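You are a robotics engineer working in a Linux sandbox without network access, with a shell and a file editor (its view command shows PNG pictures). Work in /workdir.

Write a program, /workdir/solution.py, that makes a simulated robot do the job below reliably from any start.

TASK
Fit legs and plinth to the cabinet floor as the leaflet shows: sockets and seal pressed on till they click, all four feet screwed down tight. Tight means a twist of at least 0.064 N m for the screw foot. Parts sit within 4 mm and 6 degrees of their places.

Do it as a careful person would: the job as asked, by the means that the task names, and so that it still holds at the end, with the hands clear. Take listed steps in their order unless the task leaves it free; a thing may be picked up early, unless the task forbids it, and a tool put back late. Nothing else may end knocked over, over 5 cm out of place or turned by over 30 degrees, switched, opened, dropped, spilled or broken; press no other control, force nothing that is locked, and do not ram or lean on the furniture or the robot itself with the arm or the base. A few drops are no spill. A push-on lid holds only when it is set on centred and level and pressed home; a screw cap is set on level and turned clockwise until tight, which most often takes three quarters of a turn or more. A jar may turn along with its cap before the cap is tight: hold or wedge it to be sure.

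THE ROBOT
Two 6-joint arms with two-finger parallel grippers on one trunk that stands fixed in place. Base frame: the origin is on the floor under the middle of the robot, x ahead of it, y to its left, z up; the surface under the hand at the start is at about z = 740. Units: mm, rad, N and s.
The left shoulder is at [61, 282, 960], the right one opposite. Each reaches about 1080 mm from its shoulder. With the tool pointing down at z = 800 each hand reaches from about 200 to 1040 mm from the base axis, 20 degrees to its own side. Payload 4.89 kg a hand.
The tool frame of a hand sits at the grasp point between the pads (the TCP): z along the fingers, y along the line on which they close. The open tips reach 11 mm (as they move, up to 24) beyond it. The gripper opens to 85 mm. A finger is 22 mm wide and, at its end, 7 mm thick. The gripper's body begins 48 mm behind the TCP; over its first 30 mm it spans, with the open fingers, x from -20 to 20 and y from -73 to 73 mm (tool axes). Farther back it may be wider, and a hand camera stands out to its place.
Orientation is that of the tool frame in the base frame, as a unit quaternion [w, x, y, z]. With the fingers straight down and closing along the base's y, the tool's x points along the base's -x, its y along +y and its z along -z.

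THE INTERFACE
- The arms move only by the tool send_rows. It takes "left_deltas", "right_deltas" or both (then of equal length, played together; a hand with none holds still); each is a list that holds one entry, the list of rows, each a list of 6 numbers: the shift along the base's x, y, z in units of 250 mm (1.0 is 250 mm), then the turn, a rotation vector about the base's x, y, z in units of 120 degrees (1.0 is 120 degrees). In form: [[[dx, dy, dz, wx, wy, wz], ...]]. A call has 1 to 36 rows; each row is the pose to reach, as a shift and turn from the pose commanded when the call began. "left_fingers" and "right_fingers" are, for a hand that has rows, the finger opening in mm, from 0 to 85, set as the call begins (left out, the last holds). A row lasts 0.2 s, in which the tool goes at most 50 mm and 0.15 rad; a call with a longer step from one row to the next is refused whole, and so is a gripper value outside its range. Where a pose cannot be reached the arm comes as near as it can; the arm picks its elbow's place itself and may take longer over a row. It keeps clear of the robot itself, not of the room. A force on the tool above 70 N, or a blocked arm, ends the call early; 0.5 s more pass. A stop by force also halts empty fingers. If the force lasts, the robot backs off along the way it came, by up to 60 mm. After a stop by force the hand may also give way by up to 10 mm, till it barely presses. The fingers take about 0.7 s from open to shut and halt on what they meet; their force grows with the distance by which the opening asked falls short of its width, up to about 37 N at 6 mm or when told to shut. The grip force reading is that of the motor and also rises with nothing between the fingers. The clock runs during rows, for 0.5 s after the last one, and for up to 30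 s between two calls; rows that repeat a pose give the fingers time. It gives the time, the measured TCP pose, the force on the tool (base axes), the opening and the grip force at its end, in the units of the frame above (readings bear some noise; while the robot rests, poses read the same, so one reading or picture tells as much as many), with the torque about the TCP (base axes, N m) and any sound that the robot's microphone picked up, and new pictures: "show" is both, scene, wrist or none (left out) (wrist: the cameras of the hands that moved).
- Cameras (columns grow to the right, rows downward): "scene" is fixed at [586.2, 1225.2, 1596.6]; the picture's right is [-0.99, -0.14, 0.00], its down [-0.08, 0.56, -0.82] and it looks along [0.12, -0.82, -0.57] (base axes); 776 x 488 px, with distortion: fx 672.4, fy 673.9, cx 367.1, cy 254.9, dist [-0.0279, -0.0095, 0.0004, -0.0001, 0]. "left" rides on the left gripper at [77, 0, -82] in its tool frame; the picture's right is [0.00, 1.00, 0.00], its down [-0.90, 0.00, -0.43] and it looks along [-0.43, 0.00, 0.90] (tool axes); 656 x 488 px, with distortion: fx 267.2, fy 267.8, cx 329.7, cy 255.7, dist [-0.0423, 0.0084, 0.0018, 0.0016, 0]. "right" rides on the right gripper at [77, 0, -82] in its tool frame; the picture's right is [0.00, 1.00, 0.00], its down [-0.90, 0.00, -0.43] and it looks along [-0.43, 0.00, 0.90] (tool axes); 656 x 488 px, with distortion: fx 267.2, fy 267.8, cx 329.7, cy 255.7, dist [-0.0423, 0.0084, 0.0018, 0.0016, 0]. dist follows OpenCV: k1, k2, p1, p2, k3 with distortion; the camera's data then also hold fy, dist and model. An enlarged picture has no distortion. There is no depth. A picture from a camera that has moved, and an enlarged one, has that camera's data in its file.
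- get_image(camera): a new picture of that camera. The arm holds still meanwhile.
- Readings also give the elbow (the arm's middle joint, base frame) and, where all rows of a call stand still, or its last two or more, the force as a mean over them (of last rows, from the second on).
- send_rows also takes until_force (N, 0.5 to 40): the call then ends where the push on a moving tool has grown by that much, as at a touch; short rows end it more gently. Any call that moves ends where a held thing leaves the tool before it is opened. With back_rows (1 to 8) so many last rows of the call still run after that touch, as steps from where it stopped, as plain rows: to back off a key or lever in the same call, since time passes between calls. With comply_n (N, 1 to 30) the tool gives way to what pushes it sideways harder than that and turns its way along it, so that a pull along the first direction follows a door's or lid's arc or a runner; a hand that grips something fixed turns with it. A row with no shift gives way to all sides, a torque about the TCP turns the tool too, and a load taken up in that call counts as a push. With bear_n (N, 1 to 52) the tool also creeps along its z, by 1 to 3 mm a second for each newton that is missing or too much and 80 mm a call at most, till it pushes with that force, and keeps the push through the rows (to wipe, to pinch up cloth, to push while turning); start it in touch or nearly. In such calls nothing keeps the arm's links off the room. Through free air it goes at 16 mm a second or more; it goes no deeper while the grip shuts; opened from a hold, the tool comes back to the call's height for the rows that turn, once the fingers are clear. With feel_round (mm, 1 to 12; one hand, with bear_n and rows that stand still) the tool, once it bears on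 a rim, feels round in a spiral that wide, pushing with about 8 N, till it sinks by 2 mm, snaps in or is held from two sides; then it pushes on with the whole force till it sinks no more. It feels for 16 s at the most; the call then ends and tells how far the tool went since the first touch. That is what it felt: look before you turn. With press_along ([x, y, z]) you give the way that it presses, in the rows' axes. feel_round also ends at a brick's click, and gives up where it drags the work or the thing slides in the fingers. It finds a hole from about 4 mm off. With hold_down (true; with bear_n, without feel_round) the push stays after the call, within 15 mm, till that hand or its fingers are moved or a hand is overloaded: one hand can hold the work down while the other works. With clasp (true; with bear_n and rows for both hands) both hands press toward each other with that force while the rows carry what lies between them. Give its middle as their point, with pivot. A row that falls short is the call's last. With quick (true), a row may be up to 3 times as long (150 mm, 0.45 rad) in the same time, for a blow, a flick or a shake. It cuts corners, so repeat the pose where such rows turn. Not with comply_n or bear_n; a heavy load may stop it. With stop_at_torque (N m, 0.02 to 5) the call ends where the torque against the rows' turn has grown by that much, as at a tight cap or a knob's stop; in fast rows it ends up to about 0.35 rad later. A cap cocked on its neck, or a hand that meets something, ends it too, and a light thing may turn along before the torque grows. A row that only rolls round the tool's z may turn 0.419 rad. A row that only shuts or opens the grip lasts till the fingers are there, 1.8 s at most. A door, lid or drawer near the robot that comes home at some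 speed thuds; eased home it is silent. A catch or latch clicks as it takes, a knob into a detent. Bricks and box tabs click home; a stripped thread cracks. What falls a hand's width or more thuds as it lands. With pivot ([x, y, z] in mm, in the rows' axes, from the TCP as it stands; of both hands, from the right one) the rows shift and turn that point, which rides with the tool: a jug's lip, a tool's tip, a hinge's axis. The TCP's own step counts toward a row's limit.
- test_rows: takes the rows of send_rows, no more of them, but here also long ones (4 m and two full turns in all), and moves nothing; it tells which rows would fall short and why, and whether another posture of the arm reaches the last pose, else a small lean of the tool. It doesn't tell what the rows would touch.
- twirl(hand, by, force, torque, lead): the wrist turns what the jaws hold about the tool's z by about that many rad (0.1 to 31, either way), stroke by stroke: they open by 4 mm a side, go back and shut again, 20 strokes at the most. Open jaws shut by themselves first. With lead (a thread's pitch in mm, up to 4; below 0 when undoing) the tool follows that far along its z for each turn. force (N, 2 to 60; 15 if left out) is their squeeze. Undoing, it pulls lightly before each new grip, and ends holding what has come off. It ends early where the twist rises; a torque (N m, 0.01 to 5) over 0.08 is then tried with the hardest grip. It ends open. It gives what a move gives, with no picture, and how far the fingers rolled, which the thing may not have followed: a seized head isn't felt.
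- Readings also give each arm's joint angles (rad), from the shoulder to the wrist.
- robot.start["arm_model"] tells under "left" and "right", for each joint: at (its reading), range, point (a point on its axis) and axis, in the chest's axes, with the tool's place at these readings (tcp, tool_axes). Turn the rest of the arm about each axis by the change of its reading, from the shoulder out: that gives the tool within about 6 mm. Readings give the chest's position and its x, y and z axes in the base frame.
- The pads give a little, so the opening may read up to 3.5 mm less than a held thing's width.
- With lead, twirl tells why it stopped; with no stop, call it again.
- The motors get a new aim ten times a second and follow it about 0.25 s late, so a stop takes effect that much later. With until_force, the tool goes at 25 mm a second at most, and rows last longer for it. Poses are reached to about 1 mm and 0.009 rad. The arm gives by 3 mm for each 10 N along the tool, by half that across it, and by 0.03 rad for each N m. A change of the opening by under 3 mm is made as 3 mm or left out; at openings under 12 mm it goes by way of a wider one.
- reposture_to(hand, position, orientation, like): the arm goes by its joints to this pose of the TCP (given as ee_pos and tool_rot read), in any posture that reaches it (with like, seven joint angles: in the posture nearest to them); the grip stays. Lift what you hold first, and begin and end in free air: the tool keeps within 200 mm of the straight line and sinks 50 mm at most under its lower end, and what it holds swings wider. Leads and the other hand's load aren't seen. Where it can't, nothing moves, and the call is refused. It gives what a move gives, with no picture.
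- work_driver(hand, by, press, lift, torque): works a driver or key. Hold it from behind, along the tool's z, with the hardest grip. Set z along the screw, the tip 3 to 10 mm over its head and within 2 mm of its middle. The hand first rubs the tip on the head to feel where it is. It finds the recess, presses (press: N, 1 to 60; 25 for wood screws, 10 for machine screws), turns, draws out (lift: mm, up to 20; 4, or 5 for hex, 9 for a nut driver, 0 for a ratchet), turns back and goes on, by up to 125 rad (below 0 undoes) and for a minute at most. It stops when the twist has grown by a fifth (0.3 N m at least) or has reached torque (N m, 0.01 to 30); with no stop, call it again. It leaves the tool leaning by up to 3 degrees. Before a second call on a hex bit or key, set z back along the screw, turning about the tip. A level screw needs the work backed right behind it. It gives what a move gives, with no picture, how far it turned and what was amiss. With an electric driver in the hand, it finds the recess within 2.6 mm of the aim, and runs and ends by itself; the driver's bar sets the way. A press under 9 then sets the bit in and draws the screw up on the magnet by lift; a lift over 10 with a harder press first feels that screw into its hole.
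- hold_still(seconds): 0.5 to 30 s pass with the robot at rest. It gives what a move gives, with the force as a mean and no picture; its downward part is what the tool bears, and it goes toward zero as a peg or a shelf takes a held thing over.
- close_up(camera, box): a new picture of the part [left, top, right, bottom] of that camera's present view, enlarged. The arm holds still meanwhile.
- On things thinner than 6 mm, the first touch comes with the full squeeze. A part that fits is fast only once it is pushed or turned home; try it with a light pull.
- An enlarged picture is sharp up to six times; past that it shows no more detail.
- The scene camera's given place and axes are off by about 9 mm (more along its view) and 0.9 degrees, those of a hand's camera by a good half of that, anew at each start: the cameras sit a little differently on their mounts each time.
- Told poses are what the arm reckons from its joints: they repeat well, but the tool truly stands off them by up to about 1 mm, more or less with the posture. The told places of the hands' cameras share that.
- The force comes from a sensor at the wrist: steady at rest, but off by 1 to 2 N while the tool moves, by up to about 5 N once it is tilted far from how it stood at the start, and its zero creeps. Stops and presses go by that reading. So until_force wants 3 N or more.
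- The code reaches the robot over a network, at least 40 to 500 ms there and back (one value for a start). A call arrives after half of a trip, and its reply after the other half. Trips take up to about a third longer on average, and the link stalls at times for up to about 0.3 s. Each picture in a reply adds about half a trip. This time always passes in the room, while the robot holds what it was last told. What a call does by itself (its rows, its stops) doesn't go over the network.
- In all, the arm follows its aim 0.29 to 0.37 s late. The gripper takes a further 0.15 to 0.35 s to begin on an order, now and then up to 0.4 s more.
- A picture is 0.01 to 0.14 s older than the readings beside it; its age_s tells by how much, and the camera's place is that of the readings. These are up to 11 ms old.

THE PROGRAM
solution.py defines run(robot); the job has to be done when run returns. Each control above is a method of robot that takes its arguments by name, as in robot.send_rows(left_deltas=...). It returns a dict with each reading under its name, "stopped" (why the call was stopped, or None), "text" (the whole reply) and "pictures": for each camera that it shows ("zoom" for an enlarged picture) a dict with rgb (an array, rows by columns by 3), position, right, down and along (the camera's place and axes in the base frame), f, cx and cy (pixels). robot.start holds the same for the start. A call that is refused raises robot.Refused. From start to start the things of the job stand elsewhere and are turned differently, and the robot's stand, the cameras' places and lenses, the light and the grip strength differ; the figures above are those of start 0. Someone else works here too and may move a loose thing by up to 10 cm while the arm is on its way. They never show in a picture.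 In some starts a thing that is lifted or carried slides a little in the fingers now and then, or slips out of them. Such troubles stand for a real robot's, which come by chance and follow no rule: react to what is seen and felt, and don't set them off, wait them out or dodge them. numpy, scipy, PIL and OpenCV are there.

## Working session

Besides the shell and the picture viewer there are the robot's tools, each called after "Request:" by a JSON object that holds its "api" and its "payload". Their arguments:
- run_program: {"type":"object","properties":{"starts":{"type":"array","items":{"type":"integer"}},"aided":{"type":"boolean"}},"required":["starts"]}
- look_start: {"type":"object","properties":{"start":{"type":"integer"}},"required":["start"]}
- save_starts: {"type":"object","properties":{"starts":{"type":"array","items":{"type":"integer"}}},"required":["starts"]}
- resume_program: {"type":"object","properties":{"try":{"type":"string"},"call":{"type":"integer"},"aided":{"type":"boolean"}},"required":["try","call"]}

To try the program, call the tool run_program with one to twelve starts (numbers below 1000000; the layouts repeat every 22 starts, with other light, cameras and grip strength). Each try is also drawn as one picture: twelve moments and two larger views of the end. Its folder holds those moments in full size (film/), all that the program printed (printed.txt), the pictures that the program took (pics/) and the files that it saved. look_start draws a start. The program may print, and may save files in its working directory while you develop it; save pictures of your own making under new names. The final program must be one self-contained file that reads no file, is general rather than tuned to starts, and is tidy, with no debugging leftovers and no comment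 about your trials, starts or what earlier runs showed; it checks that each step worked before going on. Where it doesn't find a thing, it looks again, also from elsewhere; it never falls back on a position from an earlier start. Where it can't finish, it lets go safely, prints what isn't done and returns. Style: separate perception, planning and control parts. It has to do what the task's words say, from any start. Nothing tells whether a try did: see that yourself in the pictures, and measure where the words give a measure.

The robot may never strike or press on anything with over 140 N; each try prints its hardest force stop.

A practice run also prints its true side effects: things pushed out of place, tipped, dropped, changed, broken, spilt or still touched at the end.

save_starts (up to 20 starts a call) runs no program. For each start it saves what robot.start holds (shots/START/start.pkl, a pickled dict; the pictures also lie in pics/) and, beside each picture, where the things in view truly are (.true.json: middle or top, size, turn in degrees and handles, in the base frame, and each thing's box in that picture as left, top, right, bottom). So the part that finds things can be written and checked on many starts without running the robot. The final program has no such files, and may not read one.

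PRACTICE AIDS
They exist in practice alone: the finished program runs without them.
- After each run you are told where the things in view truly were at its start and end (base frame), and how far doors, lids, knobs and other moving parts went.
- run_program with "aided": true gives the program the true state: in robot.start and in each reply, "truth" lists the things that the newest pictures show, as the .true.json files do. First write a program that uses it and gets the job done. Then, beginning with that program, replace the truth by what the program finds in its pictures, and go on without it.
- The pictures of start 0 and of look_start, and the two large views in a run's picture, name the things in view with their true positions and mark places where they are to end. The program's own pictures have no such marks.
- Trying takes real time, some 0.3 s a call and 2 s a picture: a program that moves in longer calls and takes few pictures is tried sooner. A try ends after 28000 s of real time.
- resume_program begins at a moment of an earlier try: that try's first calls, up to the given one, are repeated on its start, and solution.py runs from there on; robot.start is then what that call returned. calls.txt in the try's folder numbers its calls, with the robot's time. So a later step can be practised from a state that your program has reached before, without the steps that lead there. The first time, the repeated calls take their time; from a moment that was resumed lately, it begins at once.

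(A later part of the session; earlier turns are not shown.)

Request:
{"api": "run_program", "payload": {"starts": [103,104,108,110,111,112,113,115,116,118,120,124], "aided": true}}

```text
start 103: the program ran to its end; ended at 2362 s after 906 calls; force stops 0; side effects: none; picture: runs/022_start103/film.png
truly, at the start (base frame, mm): leg tube middle [849.0, 365.0, 805.0], turned -90.0 degrees; leg tube middle [874.0, 467.0, 756.0], turned 180.0 degrees; leg tube middle [941.0, 175.0, 802.0], turned 130.0 degrees; leg tube middle [973.0, 483.0, 756.0], turned -17.0 degrees; plinth clip middle [819.0, 200.0, 764.0], turned -5.0 degrees; plinth clip middle [910.0, -288.0, 764.0], turned 1.0 degrees; plinth board middle [795.0, -434.0, 813.0], turned 180.0 degrees; leg socket middle [712.0, 414.0, 767.0], turned 66.0 degrees; screw foot middle [690.0, -238.0, 769.0], turned -90.0 degrees; leg socket middle [670.0, 270.0, 774.0], turned -90.0 degrees; screw foot middle [677.0, -322.0, 769.0], turned -166.0 degrees; leg socket middle [777.0, 290.0, 774.0], turned 24.0 degrees; screw foot middle [785.0, -238.0, 769.0], turned -90.0 degrees; leg socket middle [653.0, 190.0, 772.0], turned 167.0 degrees; screw foot middle [775.0, -328.0, 769.0], turned -166.0 degrees; plinth seal middle [795.0, -385.0, 766.0], turned 0.0 degrees
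truly, at the end (base frame, mm): leg tube middle [839.0, -131.0, 828.0], turned -90.0 degrees; leg tube middle [709.0, -130.0, 828.0], turned 180.0 degrees; leg tube middle [840.0, 69.0, 828.0], turned 89.0 degrees; leg tube middle [710.0, 70.0, 828.0], turned -91.0 degrees; plinth clip middle [853.0, 69.0, 812.0], turned -90.0 degrees; plinth clip middle [853.0, -131.0, 812.0], turned -90.0 degrees; plinth board middle [893.0, -32.0, 827.0], turned -90.0 degrees; leg socket middle [709.0, -130.0, 780.0], turned 90.0 degrees; screw foot middle [839.0, -131.0, 873.0], turned -90.0 degrees; leg socket middle [710.0, 70.0, 780.0], turned -90.0 degrees; screw foot middle [709.0, -130.0, 873.0], turned -106.0 degrees; leg socket middle [840.0, 69.0, 780.0], turned 90.0 degrees; screw foot middle [840.0, 69.0, 873.0], turned -62.0 degrees; leg socket middle [839.0, -131.0, 780.0], turned 90.0 degrees; screw foot middle [710.0, 70.0, 873.0], turned -77.0 degrees; plinth seal middle [720.0, -33.0, 897.0], turned 83.0 degrees
[dev] dropped leg socket
Mishap: the left hand has lost what it held.
Mishap: there is no free way for the left arm.
Mishap: the leg tube is not where it was thought to be.
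Mishap: the plinth seal does not lie as was thought.
Mishap: the plinth seal does not lie as was thought.
Mishap: the plinth seal does not lie as was thought.
Mishap: the plinth seal does not lie as was thought.
Mishap: the plinth seal does not lie as was thought.
Mishap: the plinth seal does not lie as was thought.
Mishap: the hand did not get hold of the plinth seal.
Stopped: the same step has failed again and again.
Not done: plinth seal 1 is not fitted.
[dev] real 4020 s (robot 3680, cpu 168), sim 2362 s, calls 906, pictures 275

start 104: the program ran to its end; ended at 1782 s after 646 calls; force stops 0; side effects: none; picture: runs/022_start104/film.png
truly, at the start (base frame, mm): leg tube middle [702.0, 266.0, 802.0], turned -81.0 degrees; leg tube middle [864.0, 338.0, 802.0], turned 24.0 degrees; leg tube middle [926.0, 307.0, 802.0], turned -130.0 degrees; leg tube middle [921.0, 385.0, 805.0], turned -90.0 degrees; plinth clip middle [778.0, 278.0, 764.0], turned -90.0 degrees; plinth clip middle [902.0, -233.0, 764.0], turned 97.0 degrees; plinth board middle [795.0, -334.0, 813.0], turned 180.0 degrees; leg socket middle [670.0, 470.0, 774.0], turned -90.0 degrees; screw foot middle [646.0, -122.0, 769.0], turned -88.0 degrees; leg socket middle [670.0, 370.0, 774.0], turned -90.0 degrees; screw foot middle [690.0, -224.0, 769.0], turned -90.0 degrees; leg socket middle [761.0, 515.0, 767.0], turned 57.0 degrees; screw foot middle [824.0, -130.0, 769.0], turned 179.0 degrees; leg socket middle [755.0, 370.0, 774.0], turned -90.0 degrees; screw foot middle [816.0, -226.0, 769.0], turned -103.0 degrees; plinth seal middle [795.0, -285.0, 766.0], turned 0.0 degrees
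truly, at the end (base frame, mm): leg tube middle [839.0, 170.0, 828.0], turned -92.0 degrees; leg tube middle [839.0, -30.0, 828.0], turned -2.0 degrees; leg tube middle [709.0, -30.0, 828.0], turned -180.0 degrees; leg tube middle [746.0, 88.0, 820.0], turned 180.0 degrees; plinth clip middle [852.0, -30.0, 812.0], turned -90.0 degrees; plinth clip middle [852.0, 169.0, 812.0], turned -92.0 degrees; plinth board middle [795.0, -334.0, 813.0], turned 180.0 degrees; leg socket middle [839.0, -30.0, 780.0], turned -90.0 degrees; screw foot middle [839.0, -30.0, 873.0], turned -98.0 degrees; leg socket middle [839.0, 170.0, 780.0], turned -90.0 degrees; screw foot middle [839.0, 170.0, 873.0], turned -62.0 degrees; leg socket middle [709.0, 170.0, 780.0], turned 90.0 degrees; screw foot middle [709.0, -30.0, 873.0], turned 149.0 degrees; leg socket middle [709.0, -30.0, 780.0], turned -90.0 degrees; screw foot middle [746.0, 88.0, 874.0], turned -101.0 degrees; plinth seal middle [795.0, -285.0, 766.0], turned 0.0 degrees
[dev] dropped screw foot
Mishap: the right hand has lost what it held.
Mishap: the leg tube is not where it was thought to be.
Mishap: there is no free way for the right arm.
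Mishap: the right arm was stopped on its way.
Mishap: the right arm was stopped on its way.
Mishap: the right arm was stopped on its way.
Mishap: the right arm was stopped on its way.
Mishap: the right arm was stopped on its way.
Mishap: the right arm was stopped on its way.
Stopped: the same step has failed again and again.
Not done: leg tube 4 is not fitted, screw foot 4 is not fitted, plinth board 1 is not fitted, plinth seal 1 is not fitted.
[dev] real 3297 s (robot 3104, cpu 108), sim 1782 s, calls 646, pictures 161

start 108: the program ran to its end; ended at 2384 s after 834 calls; force stops 0; side effects: none; picture: runs/022_start108/film.png
truly, at the start (base frame, mm): leg tube middle [1007.0, 97.0, 771.0], turned -178.0 degrees; leg tube middle [843.0, 404.0, 802.0], turned -89.0 degrees; leg tube middle [692.0, 194.0, 802.0], turned -161.0 degrees; leg tube middle [1019.0, 293.0, 756.0], turned 90.0 degrees; plinth clip middle [785.0, 192.0, 764.0], turned 101.0 degrees; plinth clip middle [867.0, -305.0, 764.0], turned 147.0 degrees; plinth board middle [795.0, -434.0, 813.0], turned 180.0 degrees; leg socket middle [699.0, 417.0, 766.0], turned 112.0 degrees; screw foot middle [690.0, -238.0, 769.0], turned -90.0 degrees; leg socket middle [670.0, 270.0, 774.0], turned -90.0 degrees; screw foot middle [690.0, -324.0, 769.0], turned -90.0 degrees; leg socket middle [913.0, 220.0, 772.0], turned -156.0 degrees; screw foot middle [771.0, -247.0, 769.0], turned 167.0 degrees; leg socket middle [752.0, 308.0, 774.0], turned 101.0 degrees; screw foot middle [785.0, -324.0, 769.0], turned -90.0 degrees; plinth seal middle [795.0, -385.0, 766.0], turned 0.0 degrees
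truly, at the end (base frame, mm): leg tube middle [708.0, -130.0, 828.0], turned -1.0 degrees; leg tube middle [840.0, 69.0, 828.0], turned -92.0 degrees; leg tube middle [838.0, -131.0, 828.0], turned 178.0 degrees; leg tube middle [710.0, 70.0, 828.0], turned 89.0 degrees; plinth clip middle [853.0, 68.0, 812.0], turned -93.0 degrees; plinth clip middle [851.0, -131.0, 812.0], turned -91.0 degrees; plinth board middle [890.0, -31.0, 827.0], turned -90.0 degrees; leg socket middle [710.0, 70.0, 780.0], turned 90.0 degrees; screw foot middle [838.0, -131.0, 873.0], turned -92.0 degrees; leg socket middle [838.0, -131.0, 780.0], turned -90.0 degrees; screw foot middle [708.0, -130.0, 873.0], turned -32.0 degrees; leg socket middle [709.0, -130.0, 780.0], turned -90.0 degrees; screw foot middle [840.0, 69.0, 873.0], turned -135.0 degrees; leg socket middle [840.0, 69.0, 780.0], turned 90.0 degrees; screw foot middle [710.0, 70.0, 873.0], turned -31.0 degrees; plinth seal middle [713.0, -26.0, 897.0], turned 90.0 degrees
[dev] dropped leg socket
Mishap: the left hand has lost what it held.
Mishap: the plinth seal does not lie as was thought.
Mishap: there is no free way for the right arm.
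Mishap: the plinth seal does not lie as was thought.
Mishap: the plinth seal does not lie as was thought.
Mishap: the hand did not get hold of the plinth seal.
Mishap: the plinth seal does not lie as was thought.
Mishap: the plinth seal does not lie as was thought.
Stopped: the same step has failed again and again.
Not done: plinth seal 1 is not fitted.
[dev] real 4013 s (robot 3651, cpu 171), sim 2384 s, calls 834, pictures 248

start 110: the program ran to its end; ended at 2369 s after 836 calls; force stops 0; side effects: none; picture: runs/022_start110/film.png
truly, at the start (base frame, mm): leg tube middle [856.0, 477.0, 756.0], turned -177.0 degrees; leg tube middle [974.0, 470.0, 756.0], turned 163.0 degrees; leg tube middle [807.0, 232.0, 802.0], turned -71.0 degrees; leg tube middle [929.0, 188.0, 802.0], turned -38.0 degrees; plinth clip middle [778.0, 178.0, 764.0], turned -90.0 degrees; plinth clip middle [948.0, -314.0, 764.0], turned 45.0 degrees; plinth board middle [795.0, -434.0, 813.0], turned 180.0 degrees; leg socket middle [670.0, 370.0, 774.0], turned -90.0 degrees; screw foot middle [690.0, -238.0, 769.0], turned -90.0 degrees; leg socket middle [648.0, 267.0, 774.0], turned -167.0 degrees; screw foot middle [690.0, -324.0, 769.0], turned -90.0 degrees; leg socket middle [773.0, 308.0, 774.0], turned 131.0 degrees; screw foot middle [785.0, -238.0, 769.0], turned -90.0 degrees; leg socket middle [678.0, 181.0, 772.0], turned 71.0 degrees; screw foot middle [765.0, -324.0, 769.0], turned 165.0 degrees; plinth seal middle [795.0, -385.0, 766.0], turned 0.0 degrees
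truly, at the end (base frame, mm): leg tube middle [708.0, -129.0, 828.0], turned 89.0 degrees; leg tube middle [709.0, 71.0, 828.0], turned 90.0 degrees; leg tube middle [838.0, -130.0, 828.0], turned -92.0 degrees; leg tube middle [839.0, 70.0, 828.0], turned -92.0 degrees; plinth clip middle [852.0, 70.0, 812.0], turned -90.0 degrees; plinth clip middle [852.0, -129.0, 812.0], turned -89.0 degrees; plinth board middle [890.0, -30.0, 827.0], turned -90.0 degrees; leg socket middle [710.0, 71.0, 780.0], turned -90.0 degrees; screw foot middle [838.0, -130.0, 873.0], turned -92.0 degrees; leg socket middle [708.0, -129.0, 780.0], turned 90.0 degrees; screw foot middle [708.0, -129.0, 873.0], turned -32.0 degrees; leg socket middle [840.0, 70.0, 780.0], turned 90.0 degrees; screw foot middle [839.0, 70.0, 873.0], turned -61.0 degrees; leg socket middle [838.0, -130.0, 780.0], turned 90.0 degrees; screw foot middle [709.0, 71.0, 873.0], turned -134.0 degrees; plinth seal middle [714.0, -25.0, 897.0], turned -86.0 degrees
[dev] dropped leg tube
Mishap: the left hand has lost what it held.
Mishap: the plinth seal does not lie as was thought.
Mishap: the plinth seal is not where it was thought to be.
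Mishap: the plinth seal does not lie as was thought.
Mishap: no plinth seal is to be found.
Mishap: no plinth seal is to be found.
Mishap: no plinth seal is to be found.
Mishap: no plinth seal is to be found.
Stopped: the same step has failed again and again.
Not done: plinth seal 1 is not fitted.
[dev] real 4229 s (robot 3650, cpu 357), sim 2369 s, calls 836, pictures 255

start 111: the program ran to its end; ended at 2336 s after 887 calls; force stops 0; side effects: none; picture: runs/022_start111/film.png
truly, at the start (base frame, mm): leg tube middle [641.0, 287.0, 802.0], turned -66.0 degrees; leg tube middle [921.0, 465.0, 805.0], turned -90.0 degrees; leg tube middle [758.0, 329.0, 802.0], turned -91.0 degrees; leg tube middle [972.0, 577.0, 756.0], turned 173.0 degrees; plinth clip middle [778.0, 278.0, 764.0], turned -90.0 degrees; plinth clip middle [965.0, -184.0, 763.0], turned 102.0 degrees; plinth board middle [795.0, -334.0, 813.0], turned 180.0 degrees; leg socket middle [670.0, 470.0, 774.0], turned -90.0 degrees; screw foot middle [690.0, -138.0, 769.0], turned -90.0 degrees; leg socket middle [670.0, 370.0, 774.0], turned -90.0 degrees; screw foot middle [631.0, -215.0, 769.0], turned 161.0 degrees; leg socket middle [778.0, 417.0, 774.0], turned 167.0 degrees; screw foot middle [869.0, -190.0, 769.0], turned -9.0 degrees; leg socket middle [949.0, 312.0, 772.0], turned -109.0 degrees; screw foot middle [792.0, -165.0, 769.0], turned -92.0 degrees; plinth seal middle [795.0, -285.0, 766.0], turned 0.0 degrees
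truly, at the end (base frame, mm): leg tube middle [839.0, -31.0, 828.0], turned -90.0 degrees; leg tube middle [840.0, 169.0, 828.0], turned -90.0 degrees; leg tube middle [710.0, 170.0, 828.0], turned -91.0 degrees; leg tube middle [709.0, -30.0, 828.0], turned 88.0 degrees; plinth clip middle [852.0, -31.0, 812.0], turned -90.0 degrees; plinth clip middle [854.0, 169.0, 812.0], turned -91.0 degrees; plinth board middle [891.0, 69.0, 827.0], turned -90.0 degrees; leg socket middle [710.0, 170.0, 780.0], turned -90.0 degrees; screw foot middle [839.0, -31.0, 873.0], turned -90.0 degrees; leg socket middle [709.0, -29.0, 780.0], turned -90.0 degrees; screw foot middle [840.0, 169.0, 873.0], turned -164.0 degrees; leg socket middle [840.0, 169.0, 780.0], turned 90.0 degrees; screw foot middle [710.0, 170.0, 873.0], turned 141.0 degrees; leg socket middle [839.0, -31.0, 780.0], turned -90.0 degrees; screw foot middle [709.0, -30.0, 873.0], turned -95.0 degrees; plinth seal middle [712.0, 72.0, 901.0], turned -91.0 degrees
Mishap: the left hand has lost what it held.
[dev] dropped screw foot
Mishap: the right hand has lost what it held.
Mishap: the screw foot is not where it was thought to be.
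Mishap: the plinth seal does not lie as was thought.
Mishap: there is no free way for the left arm.
Mishap: the plinth seal did not come up with the hand.
Mishap: the plinth seal does not lie as was thought.
Mishap: the hand did not get hold of the plinth seal.
Mishap: the plinth seal does not lie as was thought.
Mishap: the plinth seal does not lie as was thought.
Stopped: the same step has failed again and again.
Not done: plinth seal 1 is not fitted.
[dev] real 4001 s (robot 3681, cpu 148), sim 2336 s, calls 887, pictures 266

start 112: the program ran to its end; ended at 2676 s after 885 calls; force stops 0; side effects: none; picture: runs/022_start112/film.png
truly, at the start (base frame, mm): leg tube middle [858.0, 354.0, 802.0], turned 35.0 degrees; leg tube middle [1030.0, 538.0, 756.0], turned 95.0 degrees; leg tube middle [916.0, 366.0, 802.0], turned -151.0 degrees; leg tube middle [1024.0, 411.0, 756.0], turned 83.0 degrees; plinth clip middle [682.0, 392.0, 764.0], turned -82.0 degrees; plinth clip middle [977.0, -74.0, 758.0], turned -163.0 degrees; plinth board middle [795.0, -234.0, 813.0], turned 180.0 degrees; leg socket middle [646.0, 588.0, 774.0], turned 158.0 degrees; screw foot middle [654.0, -36.0, 769.0], turned 113.0 degrees; leg socket middle [670.0, 470.0, 774.0], turned -90.0 degrees; screw foot middle [655.0, -122.0, 769.0], turned -34.0 degrees; leg socket middle [758.0, 556.0, 774.0], turned 95.0 degrees; screw foot middle [785.0, -38.0, 769.0], turned -90.0 degrees; leg socket middle [780.0, 462.0, 774.0], turned 152.0 degrees; screw foot middle [853.0, -122.0, 769.0], turned -72.0 degrees; plinth seal middle [795.0, -185.0, 766.0], turned 0.0 degrees
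truly, at the end (base frame, mm): leg tube middle [840.0, 270.0, 828.0], turned -2.0 degrees; leg tube middle [710.0, 271.0, 828.0], turned -92.0 degrees; leg tube middle [839.0, 70.0, 828.0], turned 178.0 degrees; leg tube middle [709.0, 71.0, 828.0], turned 179.0 degrees; plinth clip middle [852.0, 70.0, 812.0], turned -92.0 degrees; plinth clip middle [853.0, 269.0, 812.0], turned -92.0 degrees; plinth board middle [891.0, 168.0, 827.0], turned -90.0 degrees; leg socket middle [839.0, 69.0, 780.0], turned 90.0 degrees; screw foot middle [840.0, 270.0, 873.0], turned 141.0 degrees; leg socket middle [840.0, 270.0, 780.0], turned -90.0 degrees; screw foot middle [709.0, 71.0, 873.0], turned -35.0 degrees; leg socket middle [710.0, 270.0, 780.0], turned 90.0 degrees; screw foot middle [839.0, 70.0, 873.0], turned -93.0 degrees; leg socket middle [709.0, 71.0, 780.0], turned 90.0 degrees; screw foot middle [710.0, 271.0, 873.0], turned -43.0 degrees; plinth seal middle [711.0, 169.0, 897.0], turned 90.0 degrees
Mishap: the leg tube is not where it was thought to be.
[dev] dropped plinth clip
Mishap: the right hand has lost what it held.
Mishap: the plinth clip is not where it was thought to be.
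Mishap: the plinth seal does not lie as was thought.
Mishap: the plinth seal does not lie as was thought.
Mishap: the plinth seal does not lie as was thought.
Mishap: the plinth seal does not lie as was thought.
Mishap: the plinth seal does not lie as was thought.
Mishap: the plinth seal does not lie as was thought.
Mishap: the plinth seal is not where it was thought to be.
Stopped: the same step has failed again and again.
Not done: plinth seal 1 is not fitted.
[dev] real 4318 s (robot 3930, cpu 204), sim 2676 s, calls 885, pictures 267

start 113: the program ran to its end; ended at 2845 s after 919 calls; force stops 0; side effects: none; picture: runs/022_start113/film.png
truly, at the start (base frame, mm): leg tube middle [657.0, 268.0, 802.0], turned 102.0 degrees; leg tube middle [1019.0, 319.0, 756.0], turned 93.0 degrees; leg tube middle [948.0, 261.0, 802.0], turned 59.0 degrees; leg tube middle [884.0, 309.0, 802.0], turned 149.0 degrees; plinth clip middle [778.0, 278.0, 764.0], turned -90.0 degrees; plinth clip middle [968.0, -226.0, 762.0], turned 97.0 degrees; plinth board middle [795.0, -334.0, 813.0], turned 180.0 degrees; leg socket middle [670.0, 470.0, 774.0], turned -90.0 degrees; screw foot middle [987.0, -45.0, 763.0], turned -87.0 degrees; leg socket middle [654.0, 325.0, 772.0], turned 13.0 degrees; screw foot middle [690.0, -224.0, 769.0], turned -90.0 degrees; leg socket middle [738.0, 535.0, 760.0], turned 171.0 degrees; screw foot middle [785.0, -138.0, 769.0], turned -90.0 degrees; leg socket middle [770.0, 400.0, 774.0], turned -161.0 degrees; screw foot middle [873.0, -155.0, 769.0], turned 100.0 degrees; plinth seal middle [795.0, -285.0, 766.0], turned 0.0 degrees
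truly, at the end (base frame, mm): leg tube middle [840.0, -31.0, 828.0], turned 90.0 degrees; leg tube middle [711.0, 171.0, 828.0], turned -1.0 degrees; leg tube middle [709.0, -30.0, 828.0], turned -2.0 degrees; leg tube middle [841.0, 170.0, 828.0], turned 179.0 degrees; plinth clip middle [852.0, -31.0, 812.0], turned -90.0 degrees; plinth clip middle [853.0, 170.0, 812.0], turned -91.0 degrees; plinth board middle [891.0, 68.0, 827.0], turned -90.0 degrees; leg socket middle [711.0, 171.0, 780.0], turned 90.0 degrees; screw foot middle [711.0, 171.0, 873.0], turned -71.0 degrees; leg socket middle [709.0, -30.0, 780.0], turned -90.0 degrees; screw foot middle [841.0, 170.0, 873.0], turned -61.0 degrees; leg socket middle [841.0, 170.0, 780.0], turned 90.0 degrees; screw foot middle [709.0, -30.0, 873.0], turned -86.0 degrees; leg socket middle [839.0, -31.0, 780.0], turned 90.0 degrees; screw foot middle [840.0, -31.0, 873.0], turned 99.0 degrees; plinth seal middle [905.0, 68.0, 881.0], turned -90.0 degrees
Mishap: the left hand has lost what it held.
Mishap: the left hand has lost what it held.
[dev] dropped screw foot
Mishap: the right hand has lost what it held.
Mishap: the plinth seal does not lie as was thought.
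Mishap: the plinth seal does not lie as was thought.
All parts are fitted.
[dev] real 4480 s (robot 4177, cpu 143), sim 2844 s, calls 919, pictures 267

start 115: the program ran to its end; ended at 2914 s after 928 calls; force stops 0; side effects: none; picture: runs/022_start115/film.png
truly, at the start (base frame, mm): leg tube middle [826.0, 473.0, 756.0], turned -175.0 degrees; leg tube middle [1020.0, 369.0, 756.0], turned 103.0 degrees; leg tube middle [906.0, 470.0, 756.0], turned 1.0 degrees; leg tube middle [1036.0, 308.0, 756.0], turned -96.0 degrees; plinth clip middle [828.0, 164.0, 764.0], turned -74.0 degrees; plinth clip middle [880.0, -313.0, 764.0], turned -14.0 degrees; plinth board middle [795.0, -434.0, 813.0], turned 180.0 degrees; leg socket middle [714.0, 183.0, 772.0], turned -167.0 degrees; screw foot middle [690.0, -238.0, 769.0], turned -90.0 degrees; leg socket middle [670.0, 270.0, 774.0], turned -90.0 degrees; screw foot middle [639.0, -318.0, 769.0], turned -76.0 degrees; leg socket middle [959.0, 174.0, 772.0], turned 87.0 degrees; screw foot middle [785.0, -238.0, 769.0], turned -90.0 degrees; leg socket middle [768.0, 280.0, 774.0], turned -169.0 degrees; screw foot middle [785.0, -324.0, 769.0], turned -90.0 degrees; plinth seal middle [795.0, -385.0, 766.0], turned 0.0 degrees
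truly, at the end (base frame, mm): leg tube middle [838.0, -130.0, 828.0], turned 88.0 degrees; leg tube middle [708.0, -129.0, 828.0], turned 180.0 degrees; leg tube middle [839.0, 70.0, 828.0], turned 178.0 degrees; leg tube middle [709.0, 71.0, 828.0], turned 0.0 degrees; plinth clip middle [852.0, 70.0, 812.0], turned -90.0 degrees; plinth clip middle [851.0, -129.0, 812.0], turned -88.0 degrees; plinth board middle [890.0, -30.0, 827.0], turned -90.0 degrees; leg socket middle [838.0, -130.0, 780.0], turned 90.0 degrees; screw foot middle [709.0, 71.0, 873.0], turned -110.0 degrees; leg socket middle [840.0, 70.0, 780.0], turned -90.0 degrees; screw foot middle [839.0, 70.0, 873.0], turned -20.0 degrees; leg socket middle [710.0, 71.0, 780.0], turned 90.0 degrees; screw foot middle [838.0, -130.0, 873.0], turned -91.0 degrees; leg socket middle [708.0, -129.0, 780.0], turned 90.0 degrees; screw foot middle [708.0, -129.0, 873.0], turned -30.0 degrees; plinth seal middle [713.0, -28.0, 897.0], turned -91.0 degrees
Mishap: the screw foot is not where it was thought to be.
[dev] dropped screw foot
Mishap: the right hand has lost what it held.
Mishap: the plinth seal does not lie as was thought.
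Mishap: the plinth seal does not lie as was thought.
Mishap: the hand did not get hold of the plinth seal.
Mishap: no plinth seal is to be found.
Mishap: the plinth seal does not lie as was thought.
Mishap: the hand did not get hold of the plinth seal.
Mishap: no plinth seal is to be found.
Stopped: the same step has failed again and again.
Not done: plinth seal 1 is not fitted.
[dev] real 4670 s (robot 4355, cpu 180), sim 2913 s, calls 928, pictures 285

start 116: the program ran to its end; ended at 2494 s after 987 calls; force stops 0; side effects: wl seal on the floor; picture: runs/022_start116/film.png
truly, at the start (base frame, mm): leg tube middle [849.0, 454.0, 802.0], turned -8.0 degrees; leg tube middle [876.0, 366.0, 802.0], turned -167.0 degrees; leg tube middle [802.0, 608.0, 802.0], turned -74.0 degrees; leg tube middle [844.0, 504.0, 802.0], turned 101.0 degrees; plinth clip middle [797.0, 388.0, 764.0], turned 114.0 degrees; plinth clip middle [949.0, -80.0, 764.0], turned 101.0 degrees; plinth board middle [845.0, -234.0, 813.0], turned 180.0 degrees; leg socket middle [721.0, 637.0, 760.0], turned -9.0 degrees; screw foot middle [740.0, -38.0, 769.0], turned -90.0 degrees; leg socket middle [658.0, 533.0, 765.0], turned -146.0 degrees; screw foot middle [740.0, -124.0, 769.0], turned -90.0 degrees; leg socket middle [974.0, 376.0, 772.0], turned -45.0 degrees; screw foot middle [835.0, -38.0, 769.0], turned -90.0 degrees; leg socket middle [704.0, 367.0, 772.0], turned 11.0 degrees; screw foot middle [835.0, -124.0, 769.0], turned -90.0 degrees; plinth seal middle [845.0, -185.0, 766.0], turned 0.0 degrees
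truly, at the end (base frame, mm): leg tube middle [759.0, 70.0, 828.0], turned -90.0 degrees; leg tube middle [888.0, 69.0, 828.0], turned 178.0 degrees; leg tube middle [890.0, 270.0, 828.0], turned -92.0 degrees; leg tube middle [760.0, 271.0, 828.0], turned 90.0 degrees; plinth clip middle [901.0, 69.0, 812.0], turned -91.0 degrees; plinth clip middle [902.0, 270.0, 812.0], turned -90.0 degrees; plinth board middle [941.0, 170.0, 827.0], turned -90.0 degrees; leg socket middle [890.0, 270.0, 780.0], turned -90.0 degrees; screw foot middle [760.0, 271.0, 873.0], turned -48.0 degrees; leg socket middle [758.0, 70.0, 780.0], turned 90.0 degrees; screw foot middle [890.0, 270.0, 873.0], turned -61.0 degrees; leg socket middle [760.0, 271.0, 780.0], turned -90.0 degrees; screw foot middle [888.0, 69.0, 873.0], turned -92.0 degrees; leg socket middle [888.0, 69.0, 780.0], turned -90.0 degrees; screw foot middle [759.0, 70.0, 873.0], turned -120.0 degrees; plinth seal middle [607.0, -105.0, 7.0], turned 77.0 degrees
Mishap: the left hand has lost what it held.
[dev] dropped screw foot
Mishap: the left hand has lost what it held.
Mishap: the plinth board did not come up with the hand.
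Mishap: the left hand has lost what it held.
Mishap: the plinth seal does not lie as was thought.
Mishap: the plinth seal does not lie as was thought.
Mishap: the plinth seal did not come up with the hand.
Mishap: the plinth seal does not lie as was thought.
Mishap: the hand did not get hold of the plinth seal.
Stopped: the same step has failed again and again.
Not done: plinth seal 1 is not fitted.
[dev] real 4257 s (robot 3882, cpu 199), sim 2494 s, calls 987, pictures 305

start 118: the program ran to its end; ended at 2666 s after 935 calls; force stops 0; side effects: none; picture: runs/022_start118/film.png
truly, at the start (base frame, mm): leg tube middle [929.0, 334.0, 802.0], turned 75.0 degrees; leg tube middle [1014.0, 411.0, 756.0], turned -87.0 degrees; leg tube middle [1017.0, 221.0, 756.0], turned 90.0 degrees; leg tube middle [846.0, 575.0, 756.0], turned -177.0 degrees; plinth clip middle [836.0, 303.0, 764.0], turned 135.0 degrees; plinth clip middle [977.0, -129.0, 758.0], turned -179.0 degrees; plinth board middle [825.0, -374.0, 809.0], turned -15.0 degrees; leg socket middle [670.0, 470.0, 774.0], turned -90.0 degrees; screw foot middle [690.0, -138.0, 769.0], turned -90.0 degrees; leg socket middle [674.0, 311.0, 772.0], turned -163.0 degrees; screw foot middle [690.0, -224.0, 769.0], turned -90.0 degrees; leg socket middle [752.0, 521.0, 766.0], turned -102.0 degrees; screw foot middle [879.0, -220.0, 769.0], turned -24.0 degrees; leg socket middle [755.0, 370.0, 774.0], turned -90.0 degrees; screw foot middle [785.0, -224.0, 769.0], turned -90.0 degrees; plinth seal middle [795.0, -285.0, 766.0], turned 0.0 degrees
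truly, at the end (base frame, mm): leg tube middle [839.0, -30.0, 828.0], turned 88.0 degrees; leg tube middle [709.0, -29.0, 828.0], turned -2.0 degrees; leg tube middle [710.0, 171.0, 828.0], turned 89.0 degrees; leg tube middle [840.0, 170.0, 828.0], turned 179.0 degrees; plinth clip middle [852.0, -31.0, 812.0], turned -92.0 degrees; plinth clip middle [854.0, 170.0, 812.0], turned -91.0 degrees; plinth board middle [893.0, 70.0, 827.0], turned -91.0 degrees; leg socket middle [710.0, 171.0, 780.0], turned -90.0 degrees; screw foot middle [839.0, -30.0, 873.0], turned -91.0 degrees; leg socket middle [839.0, -30.0, 780.0], turned 90.0 degrees; screw foot middle [840.0, 170.0, 873.0], turned -61.0 degrees; leg socket middle [840.0, 170.0, 780.0], turned -90.0 degrees; screw foot middle [709.0, -29.0, 873.0], turned -26.0 degrees; leg socket middle [709.0, -30.0, 780.0], turned -90.0 degrees; screw foot middle [710.0, 171.0, 873.0], turned 0.0 degrees; plinth seal middle [710.0, 71.0, 902.0], turned -90.0 degrees
[dev] dropped leg tube
Mishap: the left hand has lost what it held.
Mishap: the plinth seal did not come up with the hand.
Mishap: the plinth seal does not lie as was thought.
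Mishap: the plinth seal did not come up with the hand.
Mishap: the plinth seal does not lie as was thought.
Mishap: the plinth seal does not lie as was thought.
Mishap: the plinth seal does not lie as was thought.
Stopped: the same step has failed again and again.
Not done: plinth seal 1 is not fitted.
[dev] real 4473 s (robot 4119, cpu 189), sim 2666 s, calls 935, pictures 275

start 120: the program ran to its end; ended at 906 s after 419 calls; force stops 0; side effects: none; picture: runs/022_start120/film.png
truly, at the start (base frame, mm): leg tube middle [805.0, 455.0, 802.0], turned 118.0 degrees; leg tube middle [1008.0, 537.0, 802.0], turned -76.0 degrees; leg tube middle [908.0, 390.0, 802.0], turned -165.0 degrees; leg tube middle [978.0, 309.0, 802.0], turned -130.0 degrees; plinth clip middle [994.0, 373.0, 764.0], turned 90.0 degrees; plinth clip middle [943.0, -175.0, 764.0], turned -176.0 degrees; plinth board middle [845.0, -284.0, 813.0], turned 180.0 degrees; leg socket middle [720.0, 520.0, 774.0], turned -90.0 degrees; screw foot middle [740.0, -88.0, 769.0], turned -90.0 degrees; leg socket middle [726.0, 394.0, 774.0], turned 119.0 degrees; screw foot middle [690.0, -162.0, 769.0], turned 11.0 degrees; leg socket middle [805.0, 520.0, 774.0], turned -90.0 degrees; screw foot middle [835.0, -88.0, 769.0], turned -90.0 degrees; leg socket middle [837.0, 311.0, 772.0], turned 6.0 degrees; screw foot middle [835.0, -174.0, 769.0], turned -90.0 degrees; plinth seal middle [845.0, -235.0, 766.0], turned 0.0 degrees
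truly, at the end (base frame, mm): leg tube middle [890.0, 20.0, 828.0], turned 90.0 degrees; leg tube middle [760.0, 221.0, 828.0], turned -90.0 degrees; leg tube middle [891.0, 220.0, 828.0], turned 180.0 degrees; leg tube middle [760.0, 20.0, 828.0], turned 180.0 degrees; plinth clip middle [938.0, 314.0, 769.0], turned -72.0 degrees; plinth clip middle [903.0, 20.0, 812.0], turned -90.0 degrees; plinth board middle [845.0, -284.0, 813.0], turned 180.0 degrees; leg socket middle [890.0, 220.0, 780.0], turned -90.0 degrees; screw foot middle [740.0, -88.0, 769.0], turned -90.0 degrees; leg socket middle [890.0, 20.0, 780.0], turned 90.0 degrees; screw foot middle [690.0, -162.0, 769.0], turned 11.0 degrees; leg socket middle [760.0, 220.0, 780.0], turned -90.0 degrees; screw foot middle [835.0, -88.0, 769.0], turned -90.0 degrees; leg socket middle [760.0, 20.0, 780.0], turned -90.0 degrees; screw foot middle [835.0, -174.0, 769.0], turned -90.0 degrees; plinth seal middle [845.0, -235.0, 766.0], turned 0.0 degrees
[dev] dropped plinth clip
Mishap: the right hand has lost what it held.
Mishap: the left hand has lost what it held.
Mishap: no way is found to bring a plinth clip to its place.
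Mishap: no way is found to bring a plinth clip to its place.
Mishap: no way is found to bring a plinth clip to its place.
Mishap: no way is found to bring a plinth clip to its place.
Mishap: no way is found to bring a plinth clip to its place.
Mishap: no way is found to bring a plinth clip to its place.
Mishap: no way is found to bring a plinth clip to its place.
Stopped: the same step has failed again and again.
Not done: plinth clip 2 is not fitted, screw foot 1 is not fitted, screw foot 2 is not fitted, screw foot 3 is not fitted, screw foot 4 is not fitted, plinth board 1 is not fitted, plinth seal 1 is not fitted.
[dev] real 1615 s (robot 1432, cpu 67), sim 906 s, calls 419, pictures 123

start 124: the program ran to its end; ended at 2687 s after 971 calls; force stops 0; side effects: none; picture: runs/022_start124/film.png
truly, at the start (base frame, mm): leg tube middle [940.0, 288.0, 802.0], turned -38.0 degrees; leg tube middle [876.0, 587.0, 756.0], turned 2.0 degrees; leg tube middle [667.0, 408.0, 802.0], turned 108.0 degrees; leg tube middle [873.0, 322.0, 802.0], turned 21.0 degrees; plinth clip middle [778.0, 278.0, 764.0], turned -90.0 degrees; plinth clip middle [865.0, -225.0, 764.0], turned 79.0 degrees; plinth board middle [795.0, -334.0, 813.0], turned 180.0 degrees; leg socket middle [693.0, 550.0, 764.0], turned -6.0 degrees; screw foot middle [690.0, -138.0, 769.0], turned -90.0 degrees; leg socket middle [656.0, 326.0, 772.0], turned 12.0 degrees; screw foot middle [674.0, -216.0, 769.0], turned -112.0 degrees; leg socket middle [768.0, 497.0, 774.0], turned 68.0 degrees; screw foot middle [785.0, -138.0, 769.0], turned -90.0 degrees; leg socket middle [755.0, 370.0, 774.0], turned -90.0 degrees; screw foot middle [980.0, -208.0, 764.0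], turned 1.0 degrees; plinth seal middle [795.0, -285.0, 766.0], turned 0.0 degrees
truly, at the end (base frame, mm): leg tube middle [707.0, -30.0, 828.0], turned -90.0 degrees; leg tube middle [709.0, 169.0, 828.0], turned -90.0 degrees; leg tube middle [839.0, 169.0, 828.0], turned 90.0 degrees; leg tube middle [838.0, -32.0, 828.0], turned 0.0 degrees; plinth clip middle [851.0, -32.0, 812.0], turned -90.0 degrees; plinth clip middle [853.0, 169.0, 812.0], turned -91.0 degrees; plinth board middle [892.0, 68.0, 827.0], turned -90.0 degrees; leg socket middle [709.0, 169.0, 780.0], turned -90.0 degrees; screw foot middle [707.0, -30.0, 873.0], turned -90.0 degrees; leg socket middle [707.0, -30.0, 780.0], turned -90.0 degrees; screw foot middle [839.0, 169.0, 873.0], turned -83.0 degrees; leg socket middle [839.0, 169.0, 780.0], turned 90.0 degrees; screw foot middle [838.0, -32.0, 873.0], turned -91.0 degrees; leg socket middle [837.0, -32.0, 780.0], turned -90.0 degrees; screw foot middle [709.0, 169.0, 873.0], turned -170.0 degrees; plinth seal middle [746.0, -8.0, 780.0], turned -80.0 degrees
[dev] dropped leg socket
Mishap: the left hand has lost what it held.
Mishap: the plinth seal does not lie as was thought.
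Mishap: the plinth seal does not lie as was thought.
Mishap: the plinth seal did not come up with the hand.
Mishap: the plinth seal did not come up with the hand.
Mishap: the plinth seal did not come up with the hand.
Mishap: the plinth seal did not come up with the hand.
Mishap: the plinth seal does not lie as was thought.
Stopped: the same step has failed again and again.
Not done: plinth seal 1 is not fitted.
[dev] real 4684 s (robot 4192, cpu 296), sim 2686 s, calls 971, pictures 286
```

```bash
cd /workdir && cp -r src src_v8 && for r in 103 118 113; do echo "== $r"; awk '/FLIP/{f=1} f' runs/022_start$r/dev.txt | grep -v '^    !' | cut -c1-130 | head -48; done
```

```text
== 103
FLIP 90.01887923521755
plinth seal 0 [1865 s]: right from [ 797. -386.  765.] tilt 0 cost 3.1 rest
  examine q 0.86/1184 d[0.1 0.1 1.4] r[ 0.3 -0.1  0. ]
  inspect q 0.93/141 d[-0.  -0.4  0.5] r[ 0.1  0.1 -0.1]
  at grasp [-0.8 -0.5 -0.1]
  lifted 22.8 [-1.9  0.5 -0.3]
  in hand q 0.90/88 d[-0.  -0.5  0.1] r[-0.  -0.1 -0. ]
  in hand q 0.70/88 d[-0.  -0.   0.1] r[ 0.  -0.3  0.1]
  inspect q 0.82/138 d[-0.8 -0.  -0.2] r[ 0.  -0.1  1.8]
FLIP 142.99999999999997
plinth seal 0 [1938 s]: left from [711. -31. 902.] tilt 105 cost 13.1 rest
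  examine q 0.73/1902 d[ 0.7 -0.4 -1.1] r[  0.4  -0.6 178.2]
TROUBLE the plinth seal does not lie as was thought 1965.7
plinth seal 0 [1966 s]: left from [712. -31. 901.] tilt 90 cost 24.8 rest
  examine q 0.72/1900 d[-0.   0.1  0.1] r[-0.1  0.  -0. ]
  inspect q 0.51/447 d[0.6 0.1 0.8] r[ 0.2 -1.9 -0.1]
  at grasp [-0.6 -0.2 -0.3]
  lifted 14.0 [ 0.1  1.9 -1.1]
  first q 0.42/236 d[ 0.  -0.6 -0.4] r[0.  0.  0.2]
  slid? q 0.51/278 d[ 0.1  0.  -3. ] r[-2.6 -1.1  0.1]
  in hand q 0.48/277 d[ 0.1  0.  -3.1] r[-2.6 -1.1  0.1]
  first q 0.50/281 d[-0.  -0.5  0.3] r[ 0.3 -0.3 -0.2]
  slid? q 0.54/283 d[ 2.1  0.5 -7. ] r[-1.4  7.7  0.7]
  in hand q 0.56/284 d[ 2.1  0.5 -7.2] r[-1.3  7.6  0.7]
  inspect q 0.62/434 d[-7.4 -1.1  0. ] r[-0.   1.1 -0.4]
plinth seal 0 [2028 s]: right from [705. -31. 898.] tilt 30 cost 2.1 
  base q 0.65/1437 d[ 0.1 -0.  -0.2] r[ 0.1 -0.  -0. ]
  gauge board q 0.67/1269 d[-0.8  2.6  0.2] r[-0.  -0.3 -0.4]
  gauge clip 1 q 0.73/141 d[-0.9 -0.3  0. ] r[0.  0.  0.9]
  gauge clip 0 q 0.75/127 d[-1.6  0.   0. ] r[0.  0.  3.8]
  adjust plinth clip right tilt 40 d[ 0.  -0.9 -0. ] r[ 0.   0.  -3.8]
  inspect q 0.75/119 d[-0.6  1.2  1.6] r[-0.3  0.2  0.2]
  at grasp [-0.3 -0.3  0.1]
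  moved [ 0.1  0.1 -0.5]
  base q 0.66/1431 d[-0.1  0.   0.2] r[0. 0. 0.]
  gauge board q 0.67/1271 d[-0.8  2.7  0.3] r[-0.  -0.3 -0.3]
  gauge clip 1 q 0.74/141 d[-0.8 -0.5  0. ] r[0.  0.  0.9]
  gauge clip 0 q 0.76/130 d[-1.3 -0.8  1.6] r[-0.3  0.2  1. ]
  adjust plinth board right tilt 30 d[ 0.8 -2.7 -0.3] r[0.  0.3 0.3]
  inspect q 0.67/290 d[-0.2 -0.6  1. ] r[-0.1 -0.  -0.1]
  at grasp [ 0.1  0.3 -0.1]
  moved [-2.5  0.6  0.7]
  base q 0.67/1436 d[0.  0.  0.5] r[0. 0. 0.]
  gauge board q 0.67/1293 d[ 1.2 -0.5  0.3] r[-0.  -0.4  0.2]
  gauge clip 1 q 0.78/138 d[-0.4 -1.2  0. ] r[-0.1  0.  -0.5]
  gauge clip 0 q 0.78/137 d[ 0.1 -1.3  0. ] r[ 0. -0.  0.]
  examine q 0.22/1215 d[ 3.2 -1.9  3. ] r[0.1 9.3 1.4]
TROUBLE the plinth seal does not lie as was thought 2163.0
== 118
FLIP 90.0164526471186
plinth seal 0 [2052 s]: right from [ 794. -285.  766.] tilt 10 cost 3.7 rest
  examine q 0.86/1169 d[0.3 0.4 1.2] r[ 3.4 -0.1 -0.1]
  inspect q 0.93/161 d[-0.1  0.4  0.4] r[-0.1  0.2  0. ]
  at grasp [ 0.1 -0.5 -0.8]
  lifted 22.8 [ 0.4 -0.3 -1.8]
  in hand q 0.91/86 d[ 0.   0.6 -0. ] r[ 0.  0. -0.]
  in hand q 0.80/88 d[-0.  -0.5  0.1] r[-0.1  0.3  0.2]
  inspect q 0.68/162 d[-0.  -0.6 -0.8] r[ 0.4 -0.7 -0.2]
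FLIP 89.99999999999999
plinth seal 0 [2144 s]: right from [710.  72. 902.] tilt 90 cost 15.1 rest
  examine q 0.70/1362 d[-0.4  0.2  1.9] r[-0.7 -0.4 -0.5]
  inspect q 0.55/357 d[-0.4 -0.4  0.1] r[-0.3  0.9  0. ]
  at grasp [-0.2  0.4 -0.4]
  lifted 14.1 [ 0.5 -0.5 -1.6]
  first q 0.52/251 d[0.  1.5 0.1] r[ 0.2 -0.2  0.3]
  slid? q 0.55/281 d[ -2.3   3.1 -22.8] r[ 6.2 11.3  1.1]
  in hand q 0.56/285 d[ -2.3   3.1 -22.9] r[ 6.1 11.2  1.1]
TROUBLE the plinth seal did not come up with the hand 2207.4
  search [706.  74. 927.] ['plinth seal']
  found plinth seal [709.3  72.7 900.8] lean 90 q 0.66
plinth seal 0 [2230 s]: left from [709.  73. 901.] tilt 20 cost 3.7 
  base q 0.69/1492 d[-0.2  0.   0.4] r[-0. -0. -0.]
  gauge board q 0.65/1364 d[1.8 0.7 0. ] r[-0.  -0.7 -0.2]
  gauge clip 1 q 0.77/136 d[-0.1 -0.1  0. ] r[-0.1  0.  -0.5]
  gauge clip 0 q 0.75/136 d[-0.3 -0.6  0. ] r[ 0.   0.  -1.4]
  examine q 0.67/1844 d[-0.   0.2  1.1] r[  -4.8 -178.8    0.5]
TROUBLE the plinth seal does not lie as was thought 2268.0
plinth seal 0 [2268 s]: left from [709.  73. 902.] tilt 90 cost 21.0 rest
  examine q 0.65/1843 d[ 0.   0.1 -0.2] r[-0.   0.3 -0. ]
  inspect q 0.35/282 d[-0.3  0.2 -1.4] r[ 0.1 -0.3 -0.2]
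  at grasp [-0.1 -0.5 -0.1]
  lifted 23.2 [ 0.9 -3.5 -5.1]
  first q 0.30/340 d[0.3 0.3 0.2] r[-0.  -0.3  0. ]
  slid? q 0.28/344 d[ 2.2 -0.1 -0. ] r[0.1 0.5 0.7]
  in hand q 0.30/342 d[0.3 0.4 0.1] r[-0.  -0.2  0. ]
TROUBLE the plinth seal did not come up with the hand 2319.6
  search [709.  73. 900.] ['plinth seal']
  found plinth seal [709.5  72.3 900.8] lean 90 q 0.66
plinth seal 0 [2345 s]: left from [710.  72. 901.] tilt 20 cost 3.7 
  base q 0.71/1480 d[-0.   0.   0.1] r[-0.  0.  0.]
  gauge board q 0.65/1359 d[ 1.7  0.7 -0. ] r[-0.  -0.7 -0.2]
  gauge clip 1 q 0.76/137 d[-0.1 -0.2  0. ] r[-0.   0.  -0.5]
  gauge clip 0 q 0.75/135 d[-0.2 -0.8  0. ] r[ 0.   0.  -1.4]
  examine q 0.67/1842 d[-0.1  0.1  0.9] r[  -4.6 -178.7    0.3]
TROUBLE the plinth seal does not lie as was thought 2384.1
plinth seal 0 [2384 s]: left from [709.  72. 902.] tilt 90 cost 21.1 rest
  examine q 0.67/1842 d[ 0.3  0.1 -0.6] r[-0.2  0.  -0. ]
== 113
FLIP 89.93229410370859
plinth seal 0 [2220 s]: right from [ 794. -285.  764.] tilt 10 cost 3.4 rest
  examine q 0.88/1168 d[0.1 0.3 0.9] r[ 0.4 -0.1  0.1]
  inspect q 0.96/138 d[ 0.  -0.5  0.4] r[ 0.1  0.  -0.1]
  at grasp [-0.3 -0.1  0.6]
  lifted 22.8 [-0.5 -0.1 -2.2]
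  in hand q 0.94/88 d[-0.  -0.2  0. ] r[-0.  0. -0.]
  in hand q 0.84/80 d[ 0.  -0.7 -0.2] r[-0.1  0.3  0.3]
  inspect q 0.76/133 d[ 0.2 -0.1 -0.2] r[ 0.3 -0.4 -0.7]
FLIP 143.0
plinth seal 0 [2320 s]: right from [709.  69. 900.] tilt 90 cost 16.4 rest
  examine q 0.71/1913 d[-3.  -1.5  1.4] r[  -0.8 -178.    -0.8]
TROUBLE the plinth seal does not lie as was thought 2354.0
plinth seal 0 [2354 s]: right from [706.  68. 902.] tilt 90 cost 24.2 rest
  examine q 0.72/1899 d[ 0.3  1.2 -0.8] r[-0.4  0.1 -0.2]
  inspect q 0.76/433 d[-0.1 -0.1  0.4] r[-0.4  1.9  0. ]
  at grasp [ 0.5 -0.3  0.3]
  lifted 13.9 [-0.9  1.  -2.9]
  in hand q 0.63/172 d[ 0.   0.5 -0.3] r[-0.   0.  -0.2]
  first q 0.56/186 d[-0.  -1.   0.1] r[-0.1 -0.2  0.2]
  slid? q 0.62/263 d[ 0.1 -0.6 -2.1] r[-3.4 -2.8  0.1]
  in hand q 0.64/265 d[ 0.1 -0.5 -2.1] r[-3.4 -2.8  0.1]
  inspect q 0.59/429 d[0.8 0.  0.1] r[-0.1 -1.2  0.8]
plinth seal 0 [2430 s]: left from [710.  69. 897.] tilt 20 cost 1.5 
  base q 0.71/1218 d[1.1 1.8 1.6] r[-0.1  0.  -0.6]
  gauge board q 0.69/1365 d[ 2.2 -0.3  0.8] r[ 0.1 -0.5  0.1]
  gauge clip 1 q 0.75/139 d[-0.8  1.1  0.1] r[-0.1  0.  -0.6]
  gauge clip 0 q 0.78/136 d[-0.  -0.8  0. ] r[0.  0.  0.8]
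  adjust plinth board left tilt 20 d[-2.2  0.3 -0.8] r[-0.1  0.5 -0.1]
  inspect q 0.68/341 d[-0.8  0.4  0.9] r[0.4 0.3 0.2]
  at grasp [-0.3 -0.1  0. ]
  moved [ 2.9 -1.8  3.3]
  base q 0.72/1404 d[-0.2  0.1  0.3] r[-0. -0. -0.]
  gauge board q 0.67/1339 d[-0.9 -0.   0.7] r[ 0.2 -0.3  0.2]
  gauge clip 1 q 0.74/123 d[-1.8  1.1  0.1] r[-0.   0.  -0.3]
  gauge clip 0 q 0.77/132 d[-0.8 -0.7  0.1] r[0.  0.  0.6]
  examine q 0.66/2322 d[ 3.1  0.8 -8.9] r[  2.6 164.7   0.1]
TROUBLE the plinth seal does not lie as was thought 2532.6
plinth seal 0 [2533 s]: left from [713.  70. 888.] tilt 90 cost 21.0 rest
  examine q 0.67/2319 d[-0.1 -4.6  0.3] r[-0.1 -0.1 -0.1]
  inspect q 0.55/225 d[-0.4  0.   0.3] r[0.1 0.5 0.4]
  at grasp [-0.6 -0.2  0.1]
  lifted 25.6 [ 0.5 -2.3 -2.1]
  first q 0.56/382 d[-14.5   3.6   0.2] r[0.6 0.1 0.4]
  slid? q 0.71/305 d[ 6.5  0.1 -3.4] r[  0.5   0.8 -14.8]
  in hand q 0.87/317 d[ 6.8  0.5 -3.6] r[  0.4   0.9 -15.1]
  first q 0.40/285 d[ 7.7 -1.9 -0.3] r[ 0.2 -0.1  0.3]
  slid? q 0.50/297 d[ 9.8 -0.1 -5.8] r[-0.3 -1.6  4.2]
```

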